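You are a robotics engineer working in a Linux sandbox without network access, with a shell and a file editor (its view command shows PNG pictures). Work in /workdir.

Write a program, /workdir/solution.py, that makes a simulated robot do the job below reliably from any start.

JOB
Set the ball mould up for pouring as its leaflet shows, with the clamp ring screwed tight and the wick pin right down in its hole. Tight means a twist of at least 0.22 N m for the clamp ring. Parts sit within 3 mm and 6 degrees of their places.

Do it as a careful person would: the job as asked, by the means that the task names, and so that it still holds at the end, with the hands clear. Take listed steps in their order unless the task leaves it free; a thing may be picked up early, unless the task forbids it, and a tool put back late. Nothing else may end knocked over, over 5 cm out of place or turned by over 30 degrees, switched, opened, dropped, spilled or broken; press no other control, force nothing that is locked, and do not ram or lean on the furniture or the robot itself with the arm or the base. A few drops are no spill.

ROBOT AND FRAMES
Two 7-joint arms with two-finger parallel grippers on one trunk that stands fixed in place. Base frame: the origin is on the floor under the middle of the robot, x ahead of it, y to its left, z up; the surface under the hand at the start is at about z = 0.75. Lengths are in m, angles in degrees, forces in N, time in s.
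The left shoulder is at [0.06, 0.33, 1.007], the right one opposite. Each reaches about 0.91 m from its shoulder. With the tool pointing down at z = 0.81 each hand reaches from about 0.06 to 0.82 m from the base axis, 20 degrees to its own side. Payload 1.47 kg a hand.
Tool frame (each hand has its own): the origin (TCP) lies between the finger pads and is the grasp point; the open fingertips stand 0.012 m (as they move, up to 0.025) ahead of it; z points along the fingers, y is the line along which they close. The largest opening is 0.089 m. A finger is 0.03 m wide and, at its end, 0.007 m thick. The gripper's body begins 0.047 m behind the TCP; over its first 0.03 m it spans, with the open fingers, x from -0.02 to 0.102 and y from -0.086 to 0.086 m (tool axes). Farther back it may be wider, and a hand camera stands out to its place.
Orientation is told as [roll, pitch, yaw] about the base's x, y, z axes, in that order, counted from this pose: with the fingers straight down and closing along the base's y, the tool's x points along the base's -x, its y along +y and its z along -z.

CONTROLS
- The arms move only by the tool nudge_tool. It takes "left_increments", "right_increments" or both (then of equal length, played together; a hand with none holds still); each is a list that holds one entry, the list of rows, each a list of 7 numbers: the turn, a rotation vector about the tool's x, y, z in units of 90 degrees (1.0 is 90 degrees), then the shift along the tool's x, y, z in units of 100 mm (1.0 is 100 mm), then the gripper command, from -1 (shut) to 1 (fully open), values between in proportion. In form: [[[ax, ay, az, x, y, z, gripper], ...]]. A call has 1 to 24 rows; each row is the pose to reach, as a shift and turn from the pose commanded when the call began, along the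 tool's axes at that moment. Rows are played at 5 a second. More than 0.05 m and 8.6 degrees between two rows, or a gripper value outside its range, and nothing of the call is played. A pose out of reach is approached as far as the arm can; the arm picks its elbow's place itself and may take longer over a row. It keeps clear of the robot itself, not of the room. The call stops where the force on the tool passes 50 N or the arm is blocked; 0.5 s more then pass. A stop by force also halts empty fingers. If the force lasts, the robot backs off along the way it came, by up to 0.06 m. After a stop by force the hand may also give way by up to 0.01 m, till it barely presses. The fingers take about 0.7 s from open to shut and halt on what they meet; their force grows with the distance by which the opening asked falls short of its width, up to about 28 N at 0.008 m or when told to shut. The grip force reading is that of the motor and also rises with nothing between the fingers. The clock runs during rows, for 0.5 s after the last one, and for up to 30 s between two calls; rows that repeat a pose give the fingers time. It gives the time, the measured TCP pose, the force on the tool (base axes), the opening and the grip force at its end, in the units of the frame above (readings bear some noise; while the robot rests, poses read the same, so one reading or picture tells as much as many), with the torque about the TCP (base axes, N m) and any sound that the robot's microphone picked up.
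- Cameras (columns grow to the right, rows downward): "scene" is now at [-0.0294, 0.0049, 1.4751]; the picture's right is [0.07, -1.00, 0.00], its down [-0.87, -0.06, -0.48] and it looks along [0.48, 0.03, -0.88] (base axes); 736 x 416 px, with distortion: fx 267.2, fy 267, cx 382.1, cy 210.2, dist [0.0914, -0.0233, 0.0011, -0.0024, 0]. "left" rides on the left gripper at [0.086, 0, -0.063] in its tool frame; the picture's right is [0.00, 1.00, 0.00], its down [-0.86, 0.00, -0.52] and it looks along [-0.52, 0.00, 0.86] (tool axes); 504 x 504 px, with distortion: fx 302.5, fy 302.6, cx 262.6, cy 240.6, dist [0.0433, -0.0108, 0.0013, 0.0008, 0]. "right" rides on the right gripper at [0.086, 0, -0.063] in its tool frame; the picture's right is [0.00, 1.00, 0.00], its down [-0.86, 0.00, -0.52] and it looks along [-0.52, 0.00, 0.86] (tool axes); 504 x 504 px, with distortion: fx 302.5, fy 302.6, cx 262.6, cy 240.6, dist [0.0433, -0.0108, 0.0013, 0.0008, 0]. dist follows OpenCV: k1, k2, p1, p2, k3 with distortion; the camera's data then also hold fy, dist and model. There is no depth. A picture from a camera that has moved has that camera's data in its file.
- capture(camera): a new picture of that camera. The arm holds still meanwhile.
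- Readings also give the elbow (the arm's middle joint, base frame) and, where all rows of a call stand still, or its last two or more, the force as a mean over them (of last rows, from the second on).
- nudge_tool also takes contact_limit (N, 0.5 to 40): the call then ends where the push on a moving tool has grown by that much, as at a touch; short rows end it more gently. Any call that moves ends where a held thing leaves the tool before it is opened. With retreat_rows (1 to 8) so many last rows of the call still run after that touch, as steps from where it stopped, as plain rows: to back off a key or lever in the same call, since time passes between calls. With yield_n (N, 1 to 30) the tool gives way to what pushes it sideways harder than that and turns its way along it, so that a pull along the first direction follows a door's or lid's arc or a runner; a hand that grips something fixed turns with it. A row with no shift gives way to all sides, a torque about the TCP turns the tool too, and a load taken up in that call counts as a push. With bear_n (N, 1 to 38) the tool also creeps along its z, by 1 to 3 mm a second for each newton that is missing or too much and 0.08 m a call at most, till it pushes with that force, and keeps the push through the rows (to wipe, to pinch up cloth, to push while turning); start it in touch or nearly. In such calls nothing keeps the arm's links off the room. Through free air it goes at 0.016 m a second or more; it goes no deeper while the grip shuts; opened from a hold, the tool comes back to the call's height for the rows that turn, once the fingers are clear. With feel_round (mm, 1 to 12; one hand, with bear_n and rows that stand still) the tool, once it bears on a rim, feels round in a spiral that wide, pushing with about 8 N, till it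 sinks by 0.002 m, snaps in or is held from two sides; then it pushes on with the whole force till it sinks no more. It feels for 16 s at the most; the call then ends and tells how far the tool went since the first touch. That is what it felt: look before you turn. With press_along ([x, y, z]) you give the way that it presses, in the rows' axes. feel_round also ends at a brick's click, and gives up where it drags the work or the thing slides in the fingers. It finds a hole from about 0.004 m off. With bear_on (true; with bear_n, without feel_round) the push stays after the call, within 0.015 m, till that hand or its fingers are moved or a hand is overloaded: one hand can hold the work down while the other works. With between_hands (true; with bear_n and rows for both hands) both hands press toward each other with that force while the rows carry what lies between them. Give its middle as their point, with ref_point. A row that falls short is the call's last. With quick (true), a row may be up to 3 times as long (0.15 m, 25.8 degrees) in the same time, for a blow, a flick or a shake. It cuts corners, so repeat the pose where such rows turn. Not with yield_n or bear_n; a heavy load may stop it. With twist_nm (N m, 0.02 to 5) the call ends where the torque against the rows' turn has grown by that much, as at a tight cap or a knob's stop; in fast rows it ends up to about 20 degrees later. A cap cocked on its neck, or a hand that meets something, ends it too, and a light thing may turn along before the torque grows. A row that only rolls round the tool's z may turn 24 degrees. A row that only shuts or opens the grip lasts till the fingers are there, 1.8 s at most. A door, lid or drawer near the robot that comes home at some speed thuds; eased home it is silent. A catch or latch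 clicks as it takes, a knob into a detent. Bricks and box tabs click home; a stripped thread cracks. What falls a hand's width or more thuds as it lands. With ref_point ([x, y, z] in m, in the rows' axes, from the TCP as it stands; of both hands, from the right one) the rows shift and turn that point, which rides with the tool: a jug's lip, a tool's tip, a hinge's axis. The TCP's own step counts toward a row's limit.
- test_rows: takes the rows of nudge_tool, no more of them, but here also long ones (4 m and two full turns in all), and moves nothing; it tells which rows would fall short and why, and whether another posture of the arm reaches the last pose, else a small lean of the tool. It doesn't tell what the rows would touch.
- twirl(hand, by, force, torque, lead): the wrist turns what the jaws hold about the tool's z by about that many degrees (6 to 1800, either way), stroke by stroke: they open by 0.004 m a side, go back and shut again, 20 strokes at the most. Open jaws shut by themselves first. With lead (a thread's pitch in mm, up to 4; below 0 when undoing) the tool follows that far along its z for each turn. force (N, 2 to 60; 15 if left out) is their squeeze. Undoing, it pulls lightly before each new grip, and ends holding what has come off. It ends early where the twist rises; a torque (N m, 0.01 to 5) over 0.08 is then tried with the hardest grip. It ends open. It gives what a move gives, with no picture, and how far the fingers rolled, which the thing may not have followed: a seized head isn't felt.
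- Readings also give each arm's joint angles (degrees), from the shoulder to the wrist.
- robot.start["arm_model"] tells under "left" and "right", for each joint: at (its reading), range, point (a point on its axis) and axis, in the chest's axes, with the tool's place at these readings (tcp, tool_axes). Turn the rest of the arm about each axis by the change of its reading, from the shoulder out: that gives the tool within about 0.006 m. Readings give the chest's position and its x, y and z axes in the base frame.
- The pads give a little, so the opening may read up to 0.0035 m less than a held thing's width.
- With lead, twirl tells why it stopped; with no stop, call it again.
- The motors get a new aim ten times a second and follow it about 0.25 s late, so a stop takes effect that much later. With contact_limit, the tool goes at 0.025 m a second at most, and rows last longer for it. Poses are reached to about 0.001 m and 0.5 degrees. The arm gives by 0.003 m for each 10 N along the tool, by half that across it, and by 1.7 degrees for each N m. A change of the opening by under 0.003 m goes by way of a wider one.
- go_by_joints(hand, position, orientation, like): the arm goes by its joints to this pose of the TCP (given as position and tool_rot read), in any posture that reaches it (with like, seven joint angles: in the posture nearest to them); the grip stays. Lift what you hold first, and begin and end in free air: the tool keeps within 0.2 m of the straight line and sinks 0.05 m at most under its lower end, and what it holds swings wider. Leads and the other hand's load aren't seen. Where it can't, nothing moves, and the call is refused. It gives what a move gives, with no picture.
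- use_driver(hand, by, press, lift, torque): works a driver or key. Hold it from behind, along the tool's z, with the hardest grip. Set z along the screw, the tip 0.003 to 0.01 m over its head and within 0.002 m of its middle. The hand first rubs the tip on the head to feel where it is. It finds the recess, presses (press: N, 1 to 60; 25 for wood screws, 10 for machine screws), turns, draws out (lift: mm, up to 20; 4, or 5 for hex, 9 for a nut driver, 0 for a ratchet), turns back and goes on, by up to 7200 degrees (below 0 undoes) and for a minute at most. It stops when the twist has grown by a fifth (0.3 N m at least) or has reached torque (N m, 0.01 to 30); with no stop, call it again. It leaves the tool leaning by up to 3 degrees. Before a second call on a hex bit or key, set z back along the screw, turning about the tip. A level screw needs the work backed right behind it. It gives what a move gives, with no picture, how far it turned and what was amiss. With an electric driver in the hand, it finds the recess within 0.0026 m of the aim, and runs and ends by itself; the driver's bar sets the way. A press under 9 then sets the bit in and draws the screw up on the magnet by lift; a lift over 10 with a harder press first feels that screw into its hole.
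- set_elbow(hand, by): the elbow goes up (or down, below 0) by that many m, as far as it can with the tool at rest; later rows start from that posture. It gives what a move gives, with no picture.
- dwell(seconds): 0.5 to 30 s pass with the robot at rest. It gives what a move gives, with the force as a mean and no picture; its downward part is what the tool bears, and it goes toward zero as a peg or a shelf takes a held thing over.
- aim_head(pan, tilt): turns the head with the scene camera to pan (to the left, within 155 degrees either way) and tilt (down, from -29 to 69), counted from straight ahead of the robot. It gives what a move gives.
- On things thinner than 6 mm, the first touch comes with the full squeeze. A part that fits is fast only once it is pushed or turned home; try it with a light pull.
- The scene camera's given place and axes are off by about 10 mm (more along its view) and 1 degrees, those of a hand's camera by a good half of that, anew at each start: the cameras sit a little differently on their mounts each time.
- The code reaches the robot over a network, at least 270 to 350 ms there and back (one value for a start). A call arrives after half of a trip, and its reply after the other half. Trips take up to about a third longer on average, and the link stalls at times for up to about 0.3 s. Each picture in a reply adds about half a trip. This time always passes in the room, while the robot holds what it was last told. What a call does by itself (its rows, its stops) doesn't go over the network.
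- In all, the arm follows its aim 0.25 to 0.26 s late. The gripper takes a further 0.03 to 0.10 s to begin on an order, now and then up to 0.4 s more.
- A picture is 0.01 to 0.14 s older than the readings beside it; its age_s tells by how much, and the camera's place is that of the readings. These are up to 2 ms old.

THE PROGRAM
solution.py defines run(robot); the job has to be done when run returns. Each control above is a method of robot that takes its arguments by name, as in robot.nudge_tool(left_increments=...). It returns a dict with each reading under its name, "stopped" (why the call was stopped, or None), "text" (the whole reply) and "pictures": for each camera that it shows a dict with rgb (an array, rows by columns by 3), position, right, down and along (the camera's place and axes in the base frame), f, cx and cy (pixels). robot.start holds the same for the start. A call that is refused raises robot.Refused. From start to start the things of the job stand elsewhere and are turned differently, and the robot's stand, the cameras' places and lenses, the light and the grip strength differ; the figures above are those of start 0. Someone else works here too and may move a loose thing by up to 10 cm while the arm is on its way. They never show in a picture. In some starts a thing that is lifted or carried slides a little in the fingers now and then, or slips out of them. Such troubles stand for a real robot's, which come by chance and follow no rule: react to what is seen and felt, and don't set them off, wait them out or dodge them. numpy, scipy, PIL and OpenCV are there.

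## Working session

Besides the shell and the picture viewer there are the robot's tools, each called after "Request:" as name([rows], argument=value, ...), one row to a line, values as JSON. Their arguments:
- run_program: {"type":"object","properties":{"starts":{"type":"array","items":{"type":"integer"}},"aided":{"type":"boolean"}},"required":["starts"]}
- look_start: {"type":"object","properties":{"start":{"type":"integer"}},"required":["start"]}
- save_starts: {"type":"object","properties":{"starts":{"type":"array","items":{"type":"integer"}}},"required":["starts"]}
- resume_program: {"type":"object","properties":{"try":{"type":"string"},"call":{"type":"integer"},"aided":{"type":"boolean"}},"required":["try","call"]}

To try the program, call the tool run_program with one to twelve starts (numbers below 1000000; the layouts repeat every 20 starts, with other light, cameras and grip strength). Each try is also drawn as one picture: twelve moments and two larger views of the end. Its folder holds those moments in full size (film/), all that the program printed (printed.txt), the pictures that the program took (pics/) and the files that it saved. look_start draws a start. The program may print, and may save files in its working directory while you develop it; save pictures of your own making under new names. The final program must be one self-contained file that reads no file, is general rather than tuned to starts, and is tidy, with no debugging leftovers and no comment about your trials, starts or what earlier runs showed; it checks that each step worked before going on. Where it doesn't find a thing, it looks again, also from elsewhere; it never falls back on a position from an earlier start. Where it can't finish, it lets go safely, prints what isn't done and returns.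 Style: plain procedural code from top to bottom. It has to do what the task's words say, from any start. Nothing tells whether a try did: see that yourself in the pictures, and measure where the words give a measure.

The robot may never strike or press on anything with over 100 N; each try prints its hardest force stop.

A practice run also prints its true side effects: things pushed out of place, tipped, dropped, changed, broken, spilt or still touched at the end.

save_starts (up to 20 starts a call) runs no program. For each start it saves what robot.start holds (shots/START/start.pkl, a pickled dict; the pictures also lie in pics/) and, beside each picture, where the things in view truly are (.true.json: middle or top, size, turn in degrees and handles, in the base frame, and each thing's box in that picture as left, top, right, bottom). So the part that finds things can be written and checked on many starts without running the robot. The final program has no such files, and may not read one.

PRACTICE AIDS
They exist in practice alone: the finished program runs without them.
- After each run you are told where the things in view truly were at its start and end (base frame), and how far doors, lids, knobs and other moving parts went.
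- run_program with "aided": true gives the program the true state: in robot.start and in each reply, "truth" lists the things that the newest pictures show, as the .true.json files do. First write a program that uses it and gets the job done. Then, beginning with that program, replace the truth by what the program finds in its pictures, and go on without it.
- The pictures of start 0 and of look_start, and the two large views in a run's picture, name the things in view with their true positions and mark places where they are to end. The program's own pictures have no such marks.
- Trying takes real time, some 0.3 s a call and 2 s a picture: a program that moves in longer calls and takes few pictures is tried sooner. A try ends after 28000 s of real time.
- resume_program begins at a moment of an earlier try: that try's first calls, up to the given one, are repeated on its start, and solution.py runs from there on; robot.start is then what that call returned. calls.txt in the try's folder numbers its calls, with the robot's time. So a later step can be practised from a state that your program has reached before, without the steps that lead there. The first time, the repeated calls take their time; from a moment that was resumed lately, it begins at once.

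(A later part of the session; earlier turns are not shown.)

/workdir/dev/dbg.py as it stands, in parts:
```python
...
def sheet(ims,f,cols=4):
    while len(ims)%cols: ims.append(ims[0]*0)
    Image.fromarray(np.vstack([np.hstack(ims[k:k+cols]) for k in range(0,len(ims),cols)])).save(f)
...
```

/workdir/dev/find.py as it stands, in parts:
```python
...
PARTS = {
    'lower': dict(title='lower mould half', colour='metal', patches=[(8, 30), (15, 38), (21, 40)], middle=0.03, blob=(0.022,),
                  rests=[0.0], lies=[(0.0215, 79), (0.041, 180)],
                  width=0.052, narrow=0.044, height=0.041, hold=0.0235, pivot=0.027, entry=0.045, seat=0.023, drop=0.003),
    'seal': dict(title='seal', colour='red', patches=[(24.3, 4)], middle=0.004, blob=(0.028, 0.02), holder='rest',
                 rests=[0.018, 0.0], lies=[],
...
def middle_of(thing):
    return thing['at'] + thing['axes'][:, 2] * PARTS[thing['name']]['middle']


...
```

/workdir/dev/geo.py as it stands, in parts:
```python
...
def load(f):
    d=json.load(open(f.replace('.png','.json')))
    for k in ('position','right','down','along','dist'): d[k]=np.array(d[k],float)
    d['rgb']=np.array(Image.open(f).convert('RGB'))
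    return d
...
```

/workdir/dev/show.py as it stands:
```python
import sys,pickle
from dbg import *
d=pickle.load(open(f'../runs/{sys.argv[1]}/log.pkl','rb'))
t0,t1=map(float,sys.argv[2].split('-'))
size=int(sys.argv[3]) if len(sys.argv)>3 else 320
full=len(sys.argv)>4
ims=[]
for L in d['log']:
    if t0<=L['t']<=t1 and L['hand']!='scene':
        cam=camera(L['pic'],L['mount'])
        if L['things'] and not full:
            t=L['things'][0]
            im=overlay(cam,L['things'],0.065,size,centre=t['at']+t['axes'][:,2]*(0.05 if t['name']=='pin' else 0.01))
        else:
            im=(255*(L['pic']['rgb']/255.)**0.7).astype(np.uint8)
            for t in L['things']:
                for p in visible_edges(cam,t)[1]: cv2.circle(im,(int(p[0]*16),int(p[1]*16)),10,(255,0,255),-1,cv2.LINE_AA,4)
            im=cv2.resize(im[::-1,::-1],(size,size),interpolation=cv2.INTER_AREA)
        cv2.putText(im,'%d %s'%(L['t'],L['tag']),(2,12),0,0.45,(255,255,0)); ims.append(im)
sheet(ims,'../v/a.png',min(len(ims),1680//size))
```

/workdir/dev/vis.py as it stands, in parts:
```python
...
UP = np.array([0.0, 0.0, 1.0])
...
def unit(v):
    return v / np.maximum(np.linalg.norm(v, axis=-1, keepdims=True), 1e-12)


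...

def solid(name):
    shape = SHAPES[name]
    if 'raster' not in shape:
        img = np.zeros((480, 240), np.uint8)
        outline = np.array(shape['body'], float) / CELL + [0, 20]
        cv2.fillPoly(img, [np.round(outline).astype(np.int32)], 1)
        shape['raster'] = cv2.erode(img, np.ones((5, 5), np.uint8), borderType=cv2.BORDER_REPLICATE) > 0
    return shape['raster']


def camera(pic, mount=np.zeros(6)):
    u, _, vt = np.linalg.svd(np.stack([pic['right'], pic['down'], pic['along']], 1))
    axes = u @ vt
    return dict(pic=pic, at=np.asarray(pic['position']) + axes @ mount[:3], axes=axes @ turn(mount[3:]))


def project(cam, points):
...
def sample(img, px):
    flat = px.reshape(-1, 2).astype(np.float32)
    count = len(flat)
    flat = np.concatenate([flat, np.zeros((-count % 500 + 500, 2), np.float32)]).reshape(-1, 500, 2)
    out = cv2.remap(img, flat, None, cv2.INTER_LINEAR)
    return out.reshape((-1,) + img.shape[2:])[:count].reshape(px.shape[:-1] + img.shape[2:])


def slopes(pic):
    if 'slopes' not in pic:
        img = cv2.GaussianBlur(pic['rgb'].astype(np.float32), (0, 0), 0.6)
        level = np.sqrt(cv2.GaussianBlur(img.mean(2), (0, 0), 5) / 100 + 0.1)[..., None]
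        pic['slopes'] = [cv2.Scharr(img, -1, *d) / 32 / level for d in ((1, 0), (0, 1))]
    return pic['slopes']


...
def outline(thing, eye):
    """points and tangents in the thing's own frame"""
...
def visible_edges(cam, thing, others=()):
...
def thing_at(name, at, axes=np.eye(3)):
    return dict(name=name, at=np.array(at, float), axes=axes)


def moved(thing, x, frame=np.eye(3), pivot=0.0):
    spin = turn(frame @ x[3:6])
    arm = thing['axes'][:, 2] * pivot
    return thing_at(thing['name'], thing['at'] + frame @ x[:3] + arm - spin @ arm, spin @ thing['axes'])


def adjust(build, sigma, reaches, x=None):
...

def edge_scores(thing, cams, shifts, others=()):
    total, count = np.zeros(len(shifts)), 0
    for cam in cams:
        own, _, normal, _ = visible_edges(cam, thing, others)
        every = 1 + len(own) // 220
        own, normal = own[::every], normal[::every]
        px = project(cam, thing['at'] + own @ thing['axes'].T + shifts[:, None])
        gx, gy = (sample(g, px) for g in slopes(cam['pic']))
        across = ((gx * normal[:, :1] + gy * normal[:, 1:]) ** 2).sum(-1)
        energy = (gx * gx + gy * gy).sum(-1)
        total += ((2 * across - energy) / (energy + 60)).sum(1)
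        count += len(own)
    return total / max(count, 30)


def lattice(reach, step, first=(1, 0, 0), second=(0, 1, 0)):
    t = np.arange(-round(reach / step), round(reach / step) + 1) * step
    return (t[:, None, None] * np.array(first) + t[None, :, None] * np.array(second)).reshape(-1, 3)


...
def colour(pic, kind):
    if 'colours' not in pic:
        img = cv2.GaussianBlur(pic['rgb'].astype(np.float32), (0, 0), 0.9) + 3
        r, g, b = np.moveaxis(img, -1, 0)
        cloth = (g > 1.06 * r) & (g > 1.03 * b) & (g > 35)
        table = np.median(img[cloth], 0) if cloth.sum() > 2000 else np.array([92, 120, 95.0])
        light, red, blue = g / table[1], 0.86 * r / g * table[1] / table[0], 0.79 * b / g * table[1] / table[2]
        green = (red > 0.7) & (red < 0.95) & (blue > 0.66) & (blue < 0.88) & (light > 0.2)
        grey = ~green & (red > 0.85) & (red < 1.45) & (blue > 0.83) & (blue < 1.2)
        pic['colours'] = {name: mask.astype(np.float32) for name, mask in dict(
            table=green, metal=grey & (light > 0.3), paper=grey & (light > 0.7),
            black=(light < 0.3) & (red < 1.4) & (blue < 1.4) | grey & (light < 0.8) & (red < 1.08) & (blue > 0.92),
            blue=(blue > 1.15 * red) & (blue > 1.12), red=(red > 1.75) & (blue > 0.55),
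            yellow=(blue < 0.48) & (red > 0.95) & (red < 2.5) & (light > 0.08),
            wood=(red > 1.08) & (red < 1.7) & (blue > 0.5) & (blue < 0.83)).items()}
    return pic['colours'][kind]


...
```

```bash
cd /workdir/dev; python3 - <<'E'
import pickle,numpy as np
d=pickle.load(open('../runs/012_start21/log.pkl','rb'))
for L in d['log']:
    if 185<L['t']<280 and L['hand']!='scene':
        r=L['reading'];h=L['hand']
        print(L['t'],L['tag'],h,r[h+'_position'],r[h+'_tool_rot'],r[h+'_gripper_width'],r[h+'_joint angles'], np.round(L['pic']['tool'][0],4))
E
grep -v "^ *$" ../runs/012_start19/trace.txt | tail -32 | cut -c1-180
```

```text
185.4 lower view_from right [0.5501, -0.0225, 0.9261] [-0.1, 0.0, -59.8] 0.0882 [158.2, -68.4, -85.8, 88.7, -68.4, 94.5, -51.7] [ 0.5505 -0.0218  0.9262]
193.2 seal pick right [0.5786, 0.0554, 0.868] [0.1, 0.2, -61.9] 0.0736 [175.3, -76.4, -90.7, 71.7, -76.8, 93.4, -50.8] [0.579  0.0563 0.8676]
202.7 seal pick right [0.5822, 0.0565, 0.8522] [0.2, 0.2, -62.9] 0.0736 [175.5, -78.9, -89.9, 71.5, -79.5, 93.3, -49.8] [0.5828 0.0571 0.8522]
212.0 seal pick right [0.5856, 0.057, 0.8352] [0.3, 0.5, -63.2] 0.0736 [175.5, -81.3, -89.5, 71.5, -81.8, 92.6, -49.6] [0.5862 0.058  0.8353]
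233.0 seal view_from right [0.5857, 0.0576, 0.8392] [0.5, 0.8, -61.4] 0.0885 [175.5, -82.2, -87.9, 71.3, -82.9, 93.6, -51.4] [0.5863 0.0584 0.839 ]
237.8 seal view_from right [0.5808, 0.0257, 0.9158] [-0.6, 8.3, -19.9] 0.0885 [175.1, -72.9, -89.3, 63.2, -66.8, 100.3, -99.4] [0.5813 0.0265 0.9157]
241.4 seal view_from right [0.5817, 0.024, 0.9168] [-0.8, 8.8, -19.5] 0.0885 [175.5, -72.9, -89.3, 62.1, -66.5, 101.0, -100.3] [0.5824 0.0247 0.9168]
250.2 seal pick right [0.5817, 0.0259, 0.915] [-0.7, 8.3, -17.9] 0.0737 [175.6, -73.0, -89.5, 62.4, -67.0, 100.6, -101.5] [0.5822 0.0267 0.9148]
261.9 seal pick right [0.5854, 0.0379, 0.8775] [0.4, 5.5, -10.6] 0.0737 [175.5, -77.6, -88.3, 66.0, -73.9, 97.8, -106.4] [0.5865 0.0386 0.8775]
273.8 seal pick right [0.5884, 0.0454, 0.8456] [0.9, 3.1, -5.0] 0.0737 [175.2, -81.3, -88.1, 68.8, -79.4, 95.1, -110.3] [0.5886 0.046  0.8455]
488 #161    twirl  left [610.  110.4 825.1] [0.0, 0.8, -32.1] F [0.7, -0.4, -0.1] T [-0.02, 0.0, -0.01] w 74.40 0.00 | None [('fingers rolled', 940.0), ('strokes', 6)]
549 #162    twirl  left [609.7 110.  823.6] [0.3, 0.0, 48.9] F [-0.4, -0.5, 0.7] T [-0.01, 0.01, -0.02] w 74.10 0.10 | the twist at the wrist rose to the torque asked for [('finger
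592 #170   inspect ring c[608.8 109.5 803.2] tilt 0.4 h 35.69 0.72 TRUE [610. 110. 803.] [0.786, 0.821] tilt 0
592 #170   done TRUE [610. 110. 803.] [0.786, 0.821] tilt 0
592 #170 FIT pin
592 #170   grasp left [ 0.   0.  -1.7]
601 #173   settle pin c[597.5  -0.4 807. ] tilt 1.4 0.92 TRUE [599.   0. 807.] [0.758, 0.856] tilt 1
607 #175   settle pin c[597.6  -0.2 807. ] tilt 1.4 0.94 TRUE [599.   0. 807.] [0.758, 0.856] tilt 1
613 #178   settle pin c[597.8   0.  807. ] tilt 1.3 0.75 TRUE [599.   0. 807.] [0.758, 0.856] tilt 1
625 #183   look held pin c[631.6  57.6 917.2] tilt 0.3 w 12.20 27.90 TRUE [632.  58. 917.] [0.868, 0.966] tilt 0
625 #183   see pin c[637.5  60.2 917.5] tilt 9.6 moved 14.58
625 #184   REL wick pin [ 0.5 -0.7 58.4] 0 -> [ 0.6  0.1 58.7] 10 w 12.20 at [620.1 167.  973.7] hover_over
632 #185   look held pin c[615.8 165.4 915.5] tilt 0.4 w 12.20 28.10 TRUE [611. 163. 916.] [0.867, 0.966] tilt 10
632 #185   see pin c[618.  165.7 908.3] tilt 1.6 moved 8.23
636 #187   look held pin c[615.9 165.4 915.9] tilt 0.3 w 12.20 27.80 TRUE [608. 163. 924.] [0.875, 0.974] tilt 11
636 #187   see pin c[615.8 165.5 916. ] tilt 0.3 moved 0.54
646 #191   REL wick pin [ 0.7 -0.4 58.3] 11 -> [ 3.1 -0.4 58.5] 15 w 11.50 at [612.7 110.7 927.8] lower_in
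656 #195   look held pin c[609.8 109.3 862. ] tilt 0.1 w 11.50 27.20 TRUE [599. 107. 871.] [0.822, 0.921] tilt 16
656 #195   in funnel False
665 #198   look held pin c[615.7 167.6 915.7] tilt 0.2 w 11.50 27.70 TRUE [605. 165. 925.] [0.875, 0.974] tilt 16
665 #198   see pin c[598.3 164.6 919.7] tilt 25.3 moved 39.75
665 #199   REL wick pin [ 3.7 -0.4 57.7] 16 -> [ 4.4 -0.1 58.4] 10 w 11.50 at [624.3  55.1 982.6] hover_over
671 #200   look held pin c[631.3  55.9 918.7] tilt 0.1 w 11.50 27.70 TRUE [635.  57. 926.] [0.876, 0.975] tilt 10
671 #200   see pin c[635.5  56.9 924.3] tilt 8.3 moved 12.83
671 #201   REL wick pin [ 4.4 -0.1 58.4] 10 -> [ 3.6 -0.3 58.1] 2 w 11.50 at [629.9  57.7 977.1] hover_over
675 #202   look held pin c[632.7  58.  917.6] tilt 0.0 w 11.50 27.90 TRUE [633.  57. 919.] [0.87, 0.968] tilt 2
675 #202   see pin c[633.1  57.9 917.7] tilt 0.4 moved 0.75
690 #208   look held pin c[608.5 110.7 861.7] tilt 0.0 w 11.50 27.60 TRUE [608. 110. 863.] [0.814, 0.912] tilt 1
690 #208   in funnel True
690 #209    nudge_tool  left [606.9 109.5 884. ] [-0.8, -6.0, 8.1] F [0.5, 0.9, 0.9] T [0.07, -0.03, 0.0] w 11.50 28.00 | stopped in row 12 (left hand): the force on the tool chang
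713 #216   inspect pin c[608.  109.2 826. ] tilt 0.8 h 26.94 0.82 TRUE [609. 110. 826.] [0.777, 0.875] tilt 1
713 #216   done TRUE [609. 110. 826.] [0.777, 0.875] tilt 1
```

```bash
cd /workdir/dev; python3 - <<'E'
import pickle,numpy as np
for run in ('012_start21','012_start23'):
  d=pickle.load(open(f'../runs/{run}/log.pkl','rb'))
  print(run)
  last=None
  for L in d['log']:
    if L['hand']!='scene' and L['t']<(200 if run.endswith('21') else 330):
        r=L['reading'];h=L['hand']
        if L['tag'].endswith('pick') and last==L['tag']: continue
        last=L['tag']
        print(int(L['t']),L['tag'][:10],h[0],np.round(r[h+'_position'],2),int(r[h+'_tool_rot'][2]),np.round(r[h+'_joint angles']).astype(int), np.round(r[h+'_elbow'],2))
d=pickle.load(open('../shots/0/start.pkl','rb'));print(d['arm_model']['right'])
E
```

```text
012_start21
12 None view_ l [0.44 0.08 1.01] 0 [  41    8  -13   99   10   89 -154] [0.14 0.28 1.29]
14 None view_ l [0.6  0.08 1.03] 0 [  33   30  -14   66    8   90 -159] [0.22 0.24 1.23]
18 None view_ l [ 0.47 -0.05  0.91] 20 [ 61  15 -12 112 -21  48 -98] [0.13 0.23 1.28]
21 None view_ l [ 0.53 -0.09  0.9 ] -40 [  36   46    9   60   -6   84 -176] [0.25 0.18 1.17]
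23 None view_ l [0.55 0.03 0.9 ] -40 [ -13   20   47  115  -20   37 -175] [0.2  0.32 1.27]
29 None view_ l [ 0.48 -0.02  0.9 ] 95 [ 16  20  27 105 -10  57 -38] [0.19 0.27 1.27]
31 None view_ l [ 0.53 -0.08  0.91] 94 [ 37  53  19  48 -26  98 -33] [0.26 0.16 1.14]
44 None view_ r [ 0.45 -0.17  1.01] 0 [ 125  -16  -97  104   -8   90 -149] [ 0.15 -0.37  1.29]
47 None view_ r [ 0.61 -0.17  1.03] 0 [ 155  -37 -117   73  -30   92 -146] [ 0.26 -0.37  1.23]
50 None view_ r [ 0.48 -0.04  0.91] -19 [ 157  -13 -114  123  -40   49  -93] [ 0.16 -0.32  1.29]
53 None view_ r [ 0.54 -0.    0.9 ] 39 [ 172  -55 -110   78  -48   90 -159] [ 0.31 -0.31  1.16]
55 None view_ r [ 0.56 -0.12  0.9 ] 39 [ 127  -50  -94  118  -59   56 -160] [ 0.24 -0.48  1.19]
61 None view_ r [ 0.49 -0.07  0.9 ] -94 [ 149  -25 -111  115  -27   59  -34] [ 0.2  -0.36  1.26]
63 None view_ r [ 0.55 -0.01  0.91] -94 [176 -65 -97  73 -68 106 -18] [ 0.33 -0.3   1.12]
94 lower pick r [0.35 0.09 0.87] 25 [ 170  -77  -82  109  -76   93 -106] [ 0.35 -0.33  1.08]
122 lower see_ r [ 0.56 -0.04  0.85] 0 [ 155  -80  -86   94  -79   94 -110] [ 0.34 -0.4   1.06]
179 lower view r [ 0.54 -0.05  0.93] 30 [ 154  -75  -78   93  -74  100 -140] [ 0.34 -0.41  1.1 ]
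185 lower view r [ 0.55 -0.02  0.93] -59 [158 -68 -86  89 -68  94 -52] [ 0.33 -0.38  1.12]
193 seal pick r [0.58 0.06 0.87] -61 [175 -76 -91  72 -77  93 -51] [ 0.35 -0.3   1.08]
012_start23
11 None view_ l [0.35 0.26 1.02] 0 [  69  -32  -46  127  -14   92 -148] [0.05 0.46 1.27]
14 None view_ l [0.51 0.25 1.03] 0 [  80   -2  -70  106   -1   80 -170] [0.11 0.33 1.3 ]
17 None view_ l [0.38 0.12 0.91] 20 [ 68 -22 -27 149 -38  48 -92] [0.06 0.4  1.29]
21 None view_ l [0.43 0.08 0.91] -40 [ 142  -59  -85  112  -54   91 -147] [0.29 0.44 1.16]
24 None view_ l [0.46 0.2  0.9 ] -39 [ 101  -73  -72  141  -72   74 -154] [0.16 0.59 1.11]
29 None view_ l [0.39 0.15 0.9 ] 95 [104 -43 -68 140 -44  67 -21] [0.15 0.5  1.23]
32 None view_ l [0.47 0.07 0.92] 94 [ 162  -34 -110  103  -42   87  -20] [0.25 0.34 1.24]
45 None view_ r [ 0.36 -0.02  1.02] 0 [  41    0   -1  107   11   86 -142] [ 0.1  -0.29  1.3 ]
47 None view_ r [ 0.51 -0.02  1.03] 0 [  36   18   -3   84    4   83 -148] [ 0.17 -0.25  1.27]
50 None view_ r [0.38 0.11 0.91] -20 [ 58  15   3 109 -25  55 -84] [ 0.12 -0.22  1.28]
54 None view_ r [0.44 0.15 0.9 ] 40 [  43   42   13   68   -7   81 -165] [ 0.22 -0.16  1.19]
57 None view_ r [0.46 0.03 0.9 ] 39 [  29    9   13  123   -4   34 -174] [ 0.13 -0.27  1.29]
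62 None view_ r [0.39 0.08 0.9 ] -94 [ 49  15   2 110   0  56 -33] [ 0.14 -0.24  1.28]
65 None view_ r [0.46 0.15 0.91] -94 [ 54  54  -1  44 -10  99 -31] [ 0.22 -0.11  1.14]
98 lower pick r [ 0.31 -0.1   0.87] 13 [  42  -17    2  151    1   46 -150] [ 0.03 -0.35  1.3 ]
117 lower see_ r [0.46 0.11 0.85] 17 [  46   30    2   95   -1   55 -149] [ 0.19 -0.19  1.24]
142 lower view r [0.45 0.1  0.93] 47 [  34   22   16   95   -7   63 -176] [ 0.18 -0.23  1.26]
149 lower view r [0.45 0.12 0.92] -42 [ 46  26   5  89  -2  65 -86] [ 0.18 -0.2   1.25]
158 seal pick r [0.38 0.29 0.86] 32 [  54   56   17   52  -14   73 -144] [ 0.21 -0.1   1.13]
221 seal see_l r [0.46 0.11 0.84] 17 [  36   32   15   95  -10   54 -144] [ 0.21 -0.21  1.23]
250 seal view_ r [0.45 0.09 0.92] 48 [  29   23   23   96  -10   63 -174] [ 0.19 -0.23  1.26]
256 seal view_ r [0.45 0.12 0.93] -42 [ 41  27  11  88  -5  65 -85] [ 0.19 -0.21  1.24]
265 upper pick r [0.28 0.14 0.88] 15 [  45   16   22  112   -8   53 -125] [ 0.14 -0.23  1.28]
301 upper see_ r [0.46 0.11 0.88] 17 [  34   30   16   93  -10   59 -144] [ 0.21 -0.21  1.23]
{'at': [58.51, -21.67, -19.86, 113.95, -7.22, 86.57, -139.63], 'range': [[-175.0, 175.0], [-116.0, 118.0], [-175.0, 175.0], [-3.0, 181.0], [-175.0, 175.0], [-95.0, 178.0], [-175.0, 175.0]], 'point': [[0.06, -0.33, 0.0], [0.06, -0.33, 0.0], [0.0035, -0.4223, 0.2723], [0.0427, -0.3925, 0.2905], [0.3129, -0.1753, 0.3468], [0.3129, -0.1753, 0.3468], [0.3708, -0.1261, 0.2498]], 'axis': [[0.0, 0.0, 1.0], [-0.8528, 0.5223, 0.0], [-0.1929, -0.3149, 0.9293], [-0.6372, 0.7605, 0.1254], [0.7602, 0.6469, -0.0599], [-0.648, 0.7616, -0.0001], [0.0001, -0.0001, -1.0]], 'slides': [False, False, False, False, False, False, False], 'tcp': [0.3708, -0.1261, 0.1], 'tool_axes': [[-1.0, -0.0004, -0.0001], [-0.0004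, 1.0, -0.0001], [0.0001, -0.0001, -1.0]]}
```

```bash
cd /workdir/dev; cat dbg.py p2.py; python3 show.py 012_start19 620-680 420
```

```text
from vis import *
from PIL import Image
def overlay(cam,things,size=0.06,out=400,centre=None,others=()):
    c=things[0]['at']+things[0]['axes'][:,2]*0.02 if centre is None else centre
    m=project(cam,c); half=size*cam['pic']['f']/((c-cam['at'])@cam['axes'][:,2]); k=out/(2*half)
    A=np.array([[-k,0,k*(m[0]+half)],[0,-k,k*(m[1]+half)]])
    im=cv2.warpAffine((255*(cam['pic']['rgb']/255.)**0.65).astype(np.uint8),A,(out,out),flags=cv2.INTER_CUBIC)
    for t in things:
        own,px,n,ids=visible_edges(cam,t,[o for o in things if o is not t]+list(others))
        for p in px@A[:,:2].T+A[:,2]: cv2.circle(im,(int(p[0]*16),int(p[1]*16)),14,(255,0,255),-1,cv2.LINE_AA,4)
    return im
def sheet(ims,f,cols=4):
    while len(ims)%cols: ims.append(ims[0]*0)
    Image.fromarray(np.vstack([np.hstack(ims[k:k+cols]) for k in range(0,len(ims),cols)])).save(f)
NOM=np.array([[0,1,0],[-.8552,0,-.5182],[-.5182,0,.8552]]).T
def tool_of(pic,w=0.089):
    c=camera(pic); R=c['axes']@NOM.T; return (c['at']-R@[0.086,0,-0.063],R,w)
import sys,pickle
from dbg import *
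exec(open('find.py').read()); exec(open('hand.py').read())
np.set_printoptions(suppress=True,linewidth=170,precision=1)
ims=[]
for run in sys.argv[1:]:
    d=pickle.load(open(f'../runs/{run}/log.pkl','rb'))
    Ls=[L for L in d['log'] if L['load'] and L['load']['name']=='pin']
    for L in Ls[:4]:
        cam=camera(L['pic'],L['mount']); at,frame,w=L['pic']['tool']; ld=Ls[0]['load']
        t=thing_at('head',at+frame@ld['at'],frame@ld['axes'])
        h,sup=fit_in_hand(cam,t,frame,0.09); h['name']='pin'
        p=aim_pin(cam,h,frame)
        tr=[x for x in L['truth'] or [] if x['name']=='wick pin']
        desc=lambda t:'c%s tilt %.1f'%((t['at']+t['axes'][:,2]*0.049)*1e3,np.degrees(np.arccos(t['axes'][2,2])))
        print(run,int(L['t']),'head',desc(h),round(sup,2),(h['at']+h['axes'][:,2]*.09-t['at']-t['axes'][:,2]*.09)@frame*1e3,'tip',desc(p),'TRUE',tr and (np.array(tr[0]['centre'])*1e3,tr[0]['tilt']))
        im=(255*(L['pic']['rgb']/255.)**0.7).astype(np.uint8)
        c=project(cam,middle_of(h)); k=2.4
        A=np.array([[-k,0,k*(c[0]+35)],[0,-k,k*(c[1]+35)]]); im=cv2.warpAffine(im,A,(168,440),flags=cv2.INTER_CUBIC)
        h['name']='head'
        for q in visible_edges(cam,h)[1]@A[:,:2].T+A[:,2]: cv2.circle(im,(int(q[0]*16),int(q[1]*16)),12,(255,0,255),-1,cv2.LINE_AA,4)
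        q=project(cam,p['at'])@A[:,:2].T+A[:,2]; cv2.line(im,(int(q[0])+10,int(q[1])),(int(q[0])+30,int(q[1])),(255,0,0))
        cv2.putText(im,'%s %d'%(run[9:],L['t']),(2,12),0,0.45,(255,255,0)); ims.append(im)
sheet(ims,'../v/a.png',min(len(ims),10))
```

View /workdir/v/a.png

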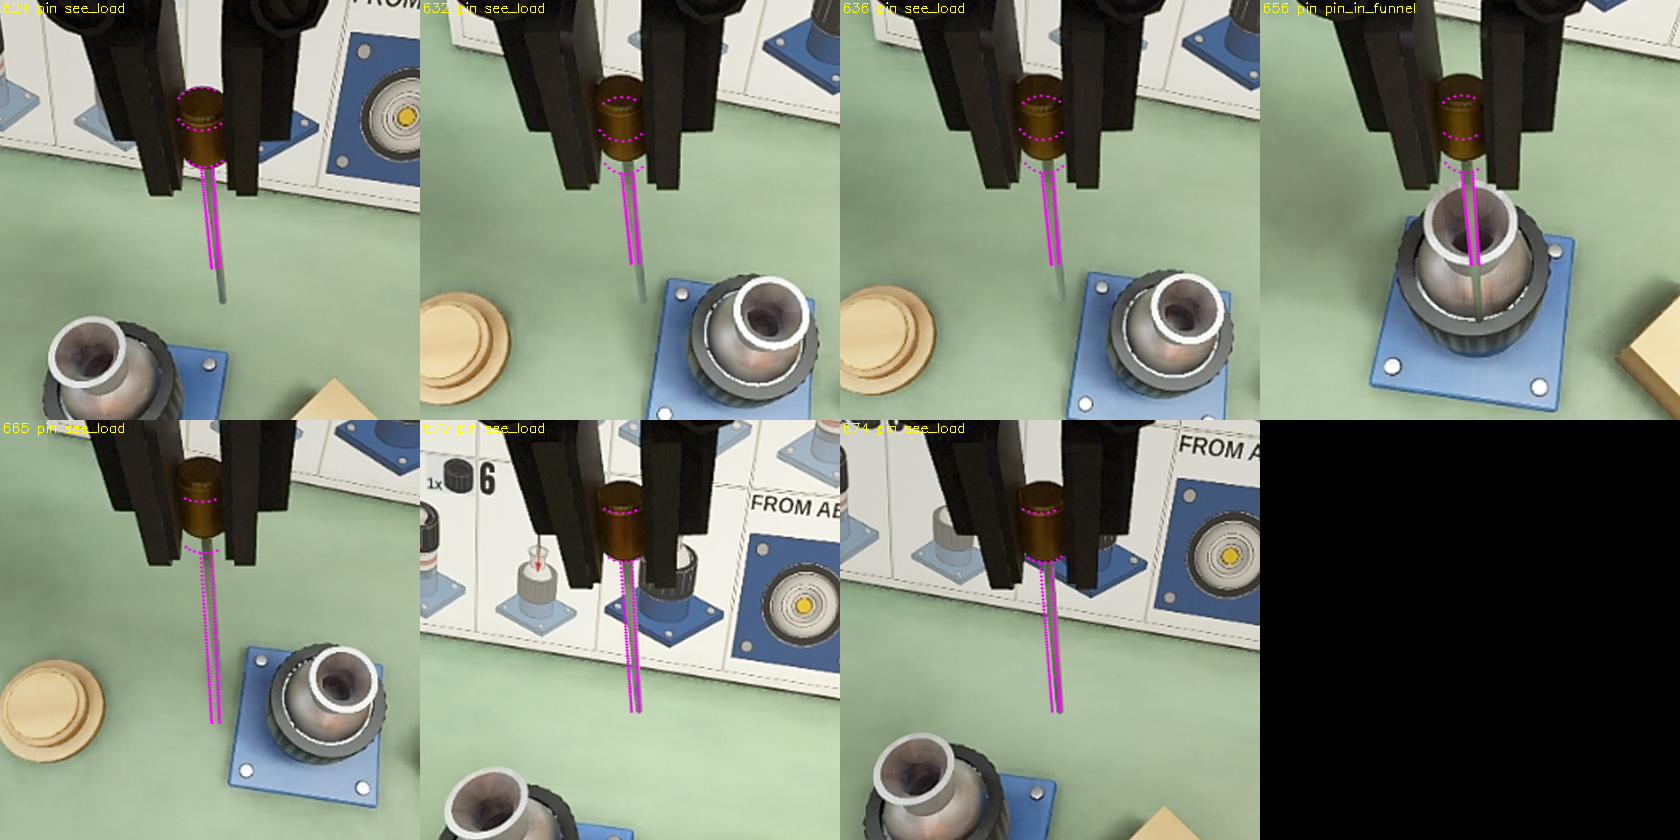

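```bash
cd /workdir/dev; python3 - <<'E'
s=open('vis.py').read()
a=s.index("def edge_scores"); b=s.index("def lattice")
s=s[:a]+'''def edge_field(pic, blur):
    """Each pixel's edge direction as a vector of twice its angle, near 1 long on a clear edge."""
    if ('field', blur) not in pic:
        gx, gy = slopes(pic)
        field = np.stack([(gx * gx - gy * gy).sum(-1), 2 * (gx * gy).sum(-1)], -1) / ((gx * gx + gy * gy).sum(-1)[..., None] + 60)
        pic['field', blur] = cv2.GaussianBlur(field, (0, 0), blur) if blur else field
    return pic['field', blur]


def edge_scores(thing, cams, shifts, others=(), blur=0):
    """For each shift of the thing: how well the pictures' edges run along its outline."""
    total, count = np.zeros(len(shifts)), 0
    for cam in cams:
        own, _, normal, _ = visible_edges(cam, thing, others)
        every = 1 + len(own) // (70 if blur else 220)
        own, (nx, ny) = own[::every], normal[::every].T
        field = sample(edge_field(cam['pic'], blur), project(cam, thing['at'] + own @ thing['axes'].T + shifts[:, None]))
        total += field[..., 0] @ (nx * nx - ny * ny) + field[..., 1] @ (2 * nx * ny)
        count += len(own)
    return total / max(count, 30)


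'''+s[b:]
s=s.replace("{name: mask.astype(np.float32) for name, mask in dict(","dict(").replace("""& (blue < 0.83)).items()}
    return pic['colours'][kind]""","""& (blue < 0.83))
    return pic['colours'][kind].astype(np.float32)""")
open('vis.py','w').write(s)
E
cat > hand.py <<'E'


def fit_in_hand(cam, thing, frame):
    """Where a held part is, given where it was gripped: it may have slid down or tilted between the pads.
    Returns the part and the share of its outline that the picture bears out."""
    pivot = PARTS[thing['name']]['pivot']
    slides = np.array([(x, 0, z) for x in range(-6, 7) for z in range(-6, 7)]) @ frame.T / 1000
    slides = np.concatenate([slides, slides - UP * 0.013])
    sideways = np.linalg.norm(slides[:, :2], axis=1)
    tried = []
    for sway in np.radians(np.arange(-12, 13, 3)):
        for tilt in np.radians(np.arange(-24, 25, 3)):
            tilted = moved(thing, np.array([0, 0, 0, sway, tilt, 0]), frame, pivot)
            scores = edge_scores(tilted, [cam], slides) - 12 * sideways - 0.1 * math.hypot(sway, tilt)
            tried.append((scores.max(), dict(tilted, at=tilted['at'] + slides[scores.argmax()])))
    guesses = [(thing, (0.0001, 0.0002, 0.0002, 0.0005, 0.0005, 0), 0.08)]
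    guesses += [(guess, (0.0002, 0.0002, 0.002, 0.01, 0.02, 0), 0.0) for _, guess in sorted(tried, key=lambda entry: -entry[0])[:3]]
    fits = []
    for guess, sigma, bonus in guesses:
        x, support = adjust(lambda x: [(cam, moved(guess, x, frame, pivot), ())], sigma, (2.5, 1.5, 1.0))
        fits.append((support + bonus, moved(guess, x, frame, pivot), support))
    _, found, support = max(fits, key=lambda entry: entry[0])
    return (found if differs(found, thing) else thing), support


def differs(thing, other):
    return np.linalg.norm(thing['at'] - other['at']) > 0.0025 or thing['axes'][:, 2] @ other['axes'][:, 2] < math.cos(math.radians(2.5))


def shaft_evidence(cam, points, side):
    """From 0 to 1 for each point: how much the picture shows a thin bar running through it."""
    img = np.log(cv2.GaussianBlur(cam['pic']['rgb'].astype(np.float32), (0, 0), 0.7) + 25)
    strip = [sample(img, project(cam, points + side * across / 1000)) for across in (-4.0, -2.8, -0.8, 0, 0.8, 2.8, 4.0)]
    inner = np.minimum(*(np.linalg.norm(np.array(strip[2:5]) - strip[k], axis=-1).mean(0) for k in (1, 5)))
    outer = (np.linalg.norm(strip[0] - strip[1], axis=-1) + np.linalg.norm(strip[6] - strip[5], axis=-1)) / 2
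    bar = np.maximum(inner - 1.5 * outer, 0)
    return bar / (bar + 0.1)


def fit_pin(cams, pin):
    """Where the held pin is, given where it was gripped. The views and the pin are in the tool's frame."""
    pivot, side, eye = PARTS['pin']['pivot'], np.array([0.0, 1.0, 0.0]), cams[0]['at']
    head, ray = middle_of(pin), unit(middle_of(pin) - eye)
    across = unit(np.cross(side, ray))
    across *= np.sign(across @ (pin['at'] - head))
    angles = np.radians(np.arange(14, 100, 0.25))[:, None]
    ends = head + pivot * (np.cos(angles) * ray + np.sin(angles) * across)
    rays = unit(ends - eye)
    along = np.arctan2(rays @ across, rays @ ray)
    grade = along / math.atan2((pin['at'] - eye) @ across, (pin['at'] - eye) @ ray)
    lines = np.array([ends + side * (near + lean * grade)[:, None] / 1000
                      for near in np.arange(-2, 2.1, 0.5) for lean in np.arange(-4, 4.1, 0.5)])
    evidence = np.mean([shaft_evidence(cam, lines, side) for cam in cams], 0)
    gain = np.cumsum((evidence - 0.3) * np.gradient(along), axis=1)
    sight = unit(lines[np.unravel_index(gain.argmax(), gain.shape)] - eye)
    best, found = -np.inf, pin
    for x in np.arange(-4, 4.1, 1) / 1000:
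        for slide in np.arange(-2, 14.1, 1) / 1000:
            middle = head - pin['axes'][:, 2] * slide + np.cross(side, pin['axes'][:, 2]) * x
            depth = (middle - eye) @ sight
            tip = eye + sight * (depth + math.sqrt(max(pivot ** 2 - np.sum((middle - eye) ** 2) + depth ** 2, 0)))
            axes = swing(pin['axes'][:, 2], middle - tip) @ pin['axes']
            guess = thing_at('head', middle - axes[:, 2] * pivot, axes)
            score = edge_scores(guess, cams, side * np.arange(-1, 1.1, 0.5)[:, None] / 1000).max() - 30 * abs(x) - 8 * abs(slide)
            if score > best:
                best, found = score, dict(guess, name='pin')
    return found
E
python3 - <<'E'
s=open('/workdir/dev/vis.py').read()
s=s.replace('''def solid(name):''','''def swing(start, end):
    """The smallest turn that takes one direction to another."""
    return Rot.align_vectors([unit(end)], [start])[0].as_matrix()


def solid(name):''')
open('/workdir/dev/vis.py','w').write(s)
E
cat > h1.py <<'E'
import sys,pickle,glob,time
from dbg import *
exec(open('find.py').read()); exec(open('hand.py').read())
np.set_printoptions(suppress=True,linewidth=170,precision=1)
NM = {'lower': 'lower mould half', 'upper': 'upper mould half', 'seal': 'mould seal', 'ring': 'clamp ring', 'pin': 'wick pin'}
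def in_tool(cam):
    at,ax,w=cam['pic']['tool']
    return dict(pic=dict(cam['pic'],tool=(np.zeros(3),np.eye(3),w)),at=(cam['at']-at)@ax,axes=ax.T@cam['axes'])
tl=lambda t:np.degrees(np.arccos(min(1,t['axes'][2,2])))
for run in sorted(glob.glob('../runs/01[12]_*/log.pkl')):
    d=pickle.load(open(run,'rb'))
    for name in sys.argv[1].split(','):
        Ls=[L for L in d['log'] if L['load'] and L['load']['name']==name and 'see_load' in L['tag']]
        for L in Ls:
            cam=camera(L['pic'],L['mount']); at,frame,w=L['pic']['tool']; ld=Ls[0]['load']
            t=thing_at(name,at+frame@ld['at'],frame@ld['axes']); t0=time.time()
            if name=='pin':
                p=fit_pin([in_tool(cam)],ld); p=thing_at(name,at+frame@p['at'],frame@p['axes']); s=0
            else: p,s=fit_in_hand(cam,t,frame)
            tr=[x for x in L['truth'] or [] if x['name']==NM[name]]
            if not tr: continue
            c=lambda t:(t['at']+t['axes'][:,2]*PARTS[name]['height']/2-tr[0]['centre'])*1e3
            bad=np.linalg.norm(c(p))>1.8 or abs(tl(p)-tr[0]['tilt'])>1.5
            if bad or p is not t or len(sys.argv)>2: print(run[8:19],int(L['t']),name,'null',c(t),'%.1f'%tl(t),'fit',c(p),'%.1f'%tl(p),'true',tr[0]['tilt'],'%.2f'%s,'BAD'*int(bad))
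            else: print('%s:%.2f'%(name[0],s),end=' ')
E
python3 h1.py pin; time python3 h1.py lower,seal,upper,ring
```

```text
011_start11 416 pin null [-0.8  0.4  0.2] 0.6 fit [-17.3  -2.1   4.7] 23.6 true 1 0.00 BAD
011_start12 420 pin null [ 1.3 -0.1  0.3] 0.6 fit [0.5 0.1 0.3] 1.4 true 1 0.00 
011_start13 411 pin null [-0.2 -0.6 -0.2] 0.6 fit [-0.4 -0.5  0.8] 0.6 true 1 0.00 
011_start2/ 425 pin null [-0.   1.  -0.2] 0.6 fit [-0.3  1.2 -0.2] 0.9 true 1 0.00 
011_start6/ 442 pin null [-7.8  0.4 -0.5] 0.8 fit [-0.4 -0.8 -0.8] 10.2 true 11 0.00 
011_start6/ 446 pin null [-4.6  5.9  0.5] 9.5 fit [-1.2 -0.8 -1.1] 1.4 true 2 0.00 
011_start9/ 440 pin null [ 0.5  0.  -0.4] 0.6 fit [0.6 0.1 0.6] 0.8 true 1 0.00 
012_start14 632 pin null [-1.8 -0.3 -0.1] 0.6 fit [-33.4  -0.3  17.3] 54.9 true 1 0.00 BAD
012_start19 624 pin null [-0.6 -0.7 -0.3] 0.6 fit [-14.2  -3.6  -1.8] 19.8 true 0 0.00 BAD
012_start19 632 pin null [-1.3 -0.6  0.4] 10.0 fit [-1.4  0.2  0.4] 9.8 true 10 0.00 
012_start19 636 pin null [ 0.  -0.7  0.3] 11.2 fit [0.  0.1 0.3] 10.9 true 11 0.00 
012_start19 665 pin null [ 2.8 -0.4 -1.1] 10.8 fit [ 3.   1.  -0.2] 10.1 true 16 0.00 BAD
012_start19 670 pin null [ 3.1 -1.3  0.3] 15.0 fit [-1.5 -1.2  0.4] 8.8 true 10 0.00 BAD
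012_start19 674 pin null [ 2.7 -0.7  0.3] 7.1 fit [-1.8 -0.5  1. ] 1.3 true 2 0.00 BAD
012_start20 652 pin null [ 0.  -0.6  1.1] 0.8 fit [-0.7 -0.2  0.1] 1.5 true 1 0.00 
012_start20 657 pin null [-0.1 -0.9  1.4] 1.9 fit [-1.  -0.5  0.4] 0.7 true 1 0.00 
012_start23 615 pin null [-1.  -1.5 -0.3] 0.7 fit [-1.6 -1.2  1.8] 1.4 true 1 0.00 BAD
012_start30 647 pin null [ 0.1 -1.6 -0.5] 0.6 fit [-0.8 -1.1  1.5] 1.7 true 1 0.00 BAD
012_start30 682 pin null [ 1.1 -2.1 -0.4] 1.9 fit [-0.3 -1.2  0.6] 1.6 true 1 0.00 
l:0.73 s:0.64 u:0.71 r:0.55 l:0.78 s:0.62 u:0.79 r:0.45 l:0.75 s:0.77 u:0.73 r:0.69 l:0.81 s:0.59 u:0.84 r:0.70 l:0.60 s:0.66 u:0.67 r:0.48 l:0.66 s:0.67 u:0.83 011_start9/ 252 ring null [0.  0.1 7.6] 0.6 fit [ 0.8 -0.   0.1] 1.4 true 1 0.55 
011_start9/ 256 ring null [ 1.  -0.2  7.7] 1.5 fit [ 1.1 -0.3  0.5] 0.6 true 1 0.68 
011_start9/ 272 ring null [ 0.8 -0.1  6.4] 1.6 fit [ 0.7 -0.1 -0.5] 1.5 true 2 0.70 
l:0.80 s:0.65 u:0.81 r:0.62 r:0.64 l:0.83 s:0.84 012_start18 410 upper null [ 0.4  4.2 -1.1] 0.6 fit [ 0.4  0.9 -0.2] 8.4 true 8 0.73 
012_start18 432 upper null [ 0.5  4.1 -0.9] 0.6 fit [ 0.5  0.8 -0.1] 8.4 true 8 0.76 
012_start18 438 upper null [ 0.9  3.5 -0.4] 13.5 fit [1.1 0.3 0.6] 15.6 true 15 0.84 
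012_start18 445 upper null [ 0.5  4.3 -1.2] 17.0 fit [ 0.8  1.  -0.2] 18.7 true 18 0.77 
l:0.77 s:0.84 u:0.86 r:0.69 r:0.75 l:0.75 012_start20 172 seal null [-1.   0.1 -1.6] 0.6 fit [-0.8  0.4  0.6] 3.2 true 3 0.74 
012_start20 179 seal null [-0.4 -0.1 -2.2] 2.1 fit [-0.2  0.1  0.1] 3.9 true 4 0.75 
012_start20 223 seal null [-0.5 -0.2 -1.9] 1.8 fit [-0.2  0.   0.4] 5.5 true 5 0.70 
012_start20 254 seal null [-0.2 -0.9 -1.7] 1.9 fit [-0.1 -0.8  0.6] 8.4 true 9 0.68 
012_start20 261 seal null [-0.8 -0.2 -1.5] 6.5 fit [-0.8  0.2  0.7] 2.2 true 2 0.61 
r:0.62 l:0.65 l:0.69 s:0.53 u:0.66 r:0.47 l:0.63 s:0.63 u:0.75 r:0.63 r:0.67 
real	2m3.491s
user	2m2.314s
sys	0m0.919s
```

```bash
cd /workdir/dev; cat > p3.py <<'E'
import sys,pickle,glob
from dbg import *
exec(open('find.py').read()); exec(open('hand.py').read())
def in_tool(cam):
    at,ax,w=cam['pic']['tool']
    return dict(pic=dict(cam['pic'],tool=(np.zeros(3),np.eye(3),w)),at=(cam['at']-at)@ax,axes=ax.T@cam['axes'])
ims=[]
for run in sys.argv[1:]:
    d=pickle.load(open(f'../runs/{run}/log.pkl','rb'))
    Ls=[L for L in d['log'] if L['load'] and L['load']['name']=='pin' and 'see_load' in L['tag']]
    for L in Ls[:1]:
        cam=in_tool(camera(L['pic'],L['mount'])); ld=Ls[0]['load']
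        p=fit_pin([cam],ld)
        im=(255*(L['pic']['rgb']/255.)**0.7).astype(np.uint8)
        c=project(cam,middle_of(ld)); k=2.4
        A=np.array([[-k,0,k*(c[0]+45)],[0,-k,k*(c[1]+35)]]); im=cv2.warpAffine(im,A,(216,560),flags=cv2.INTER_CUBIC)
        for t,col,dx in ((ld,(0,0,255),-30),(p,(255,0,0),10)):
            for pt in (t['at'],middle_of(t)):
                q=project(cam,pt)@A[:,:2].T+A[:,2]; cv2.line(im,(int(q[0])+dx,int(q[1])),(int(q[0])+dx+20,int(q[1])),col)
        cv2.putText(im,'%s %d'%(run[9:],L['t']),(2,12),0,0.45,(255,255,0)); ims.append(im)
sheet(ims,'../v/a.png',min(len(ims),7))
E
python3 p3.py 011_start11 012_start14 012_start19 011_start12 011_start13 012_start30
```

```text
(no output)
```

View /workdir/v/a.png

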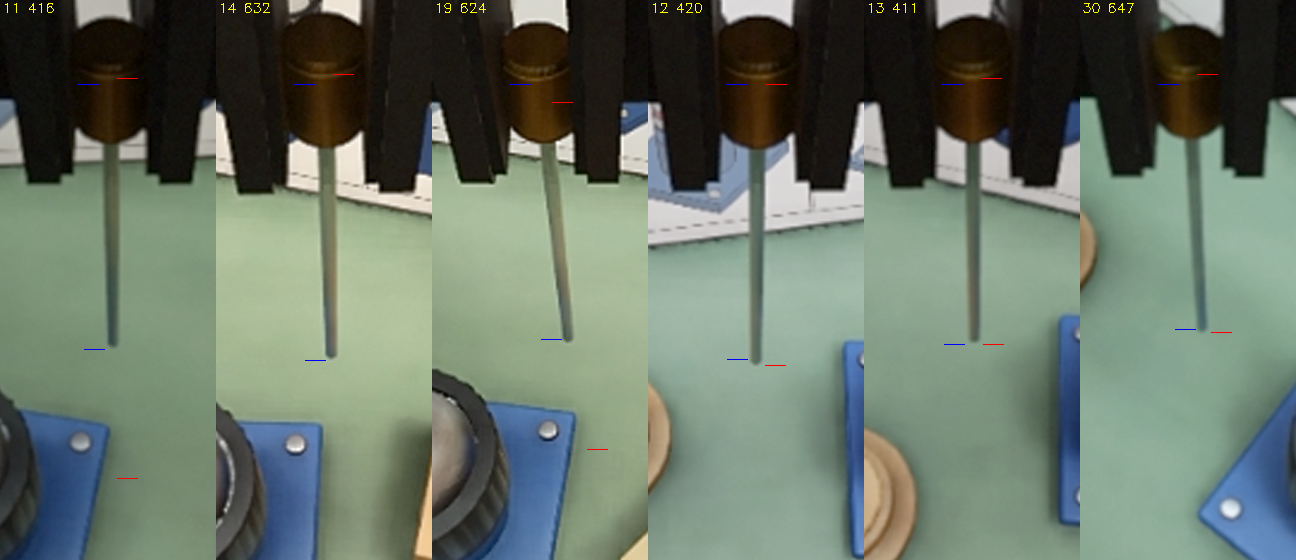

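```bash
cd /workdir/dev; python3 - <<'E'
s=open('hand.py').read()
s=s.replace("""    bar = np.maximum(inner - 1.5 * outer, 0)
    return bar / (bar + 0.1)
""","""    bar = np.maximum(inner - 1.5 * outer - 0.6 * np.linalg.norm(strip[1] - strip[5], axis=-1), 0)
    return bar / (bar + 0.06)
""")
s=s.replace("""    angles = np.radians(np.arange(14, 100, 0.25))[:, None]
""","""    angles = np.radians(np.arange(14, 80, 0.25))[:, None]
""")
s=s.replace("    return found\n","    return found if differs(found, pin, 0.004) else pin\n")
s=s.replace("def differs(thing, other):\n    return np.linalg.norm(thing['at'] - other['at']) > 0.0025 or","def differs(thing, other, by=0.0025):\n    return np.linalg.norm(thing['at'] - other['at']) > by or")
open('hand.py','w').write(s)
E
sed -i 's/01\[12\]_/0[01][0129]_/' h1.py; python3 h1.py pin v
```

```text
010_start3/ 434 pin null [0.8 0.1 0.1] 0.6 fit [0.8 0.1 0.1] 0.6 true 1 0.00 
010_start5/ 445 pin null [ 0.2 -0.   0.8] 0.6 fit [ 0.2 -0.   0.8] 0.6 true 0 0.00 
010_start7/ 386 pin null [ 0.2 -0.1  0.1] 0.7 fit [ 0.2 -0.1  0.1] 0.7 true 1 0.00 
010_start8/ 423 pin null [-0.4  0.3 -0.2] 0.7 fit [-0.4  0.3 -0.2] 0.7 true 0 0.00 
011_start11 416 pin null [-0.8  0.4  0.2] 0.6 fit [-0.8  0.4  0.2] 0.6 true 1 0.00 
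011_start12 420 pin null [ 1.3 -0.1  0.3] 0.6 fit [ 1.3 -0.1  0.3] 0.6 true 1 0.00 
011_start13 411 pin null [-0.2 -0.6 -0.2] 0.6 fit [-0.2 -0.6 -0.2] 0.6 true 1 0.00 
011_start2/ 425 pin null [-0.   1.  -0.2] 0.6 fit [-0.   1.  -0.2] 0.6 true 1 0.00 
011_start6/ 442 pin null [-7.8  0.4 -0.5] 0.8 fit [-0.4 -0.8 -0.8] 10.2 true 11 0.00 
011_start6/ 446 pin null [-4.6  5.9  0.5] 9.5 fit [-1.3 -0.6 -1.1] 1.2 true 2 0.00 
011_start9/ 440 pin null [ 0.5  0.  -0.4] 0.6 fit [ 0.5  0.  -0.4] 0.6 true 1 0.00 
012_start14 632 pin null [-1.8 -0.3 -0.1] 0.6 fit [-1.8 -0.3 -0.1] 0.6 true 1 0.00 BAD
012_start19 624 pin null [-0.6 -0.7 -0.3] 0.6 fit [-0.6 -0.7 -0.3] 0.6 true 0 0.00 
012_start19 632 pin null [-1.3 -0.6  0.4] 10.0 fit [-1.3 -0.6  0.4] 10.0 true 10 0.00 
012_start19 636 pin null [ 0.  -0.7  0.3] 11.2 fit [ 2.8  0.8 -0.2] 6.9 true 11 0.00 BAD
012_start19 665 pin null [ 2.8 -0.4 -1.1] 10.8 fit [ 2.8 -0.4 -1.1] 10.8 true 16 0.00 BAD
012_start19 670 pin null [ 3.1 -1.3  0.3] 15.0 fit [-1.5 -1.2  0.4] 8.8 true 10 0.00 BAD
012_start19 674 pin null [ 2.7 -0.7  0.3] 7.1 fit [-1.8 -0.5  1. ] 1.3 true 2 0.00 BAD
012_start20 652 pin null [ 0.  -0.6  1.1] 0.8 fit [ 0.  -0.6  1.1] 0.8 true 1 0.00 
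012_start20 657 pin null [-0.1 -0.9  1.4] 1.9 fit [-0.1 -0.9  1.4] 1.9 true 1 0.00 
012_start23 615 pin null [-1.  -1.5 -0.3] 0.7 fit [-1.  -1.5 -0.3] 0.7 true 1 0.00 BAD
012_start30 647 pin null [ 0.1 -1.6 -0.5] 0.6 fit [ 0.1 -1.6 -0.5] 0.6 true 1 0.00 
012_start30 682 pin null [ 1.1 -2.1 -0.4] 1.9 fit [ 1.1 -2.1 -0.4] 1.9 true 1 0.00 BAD
```

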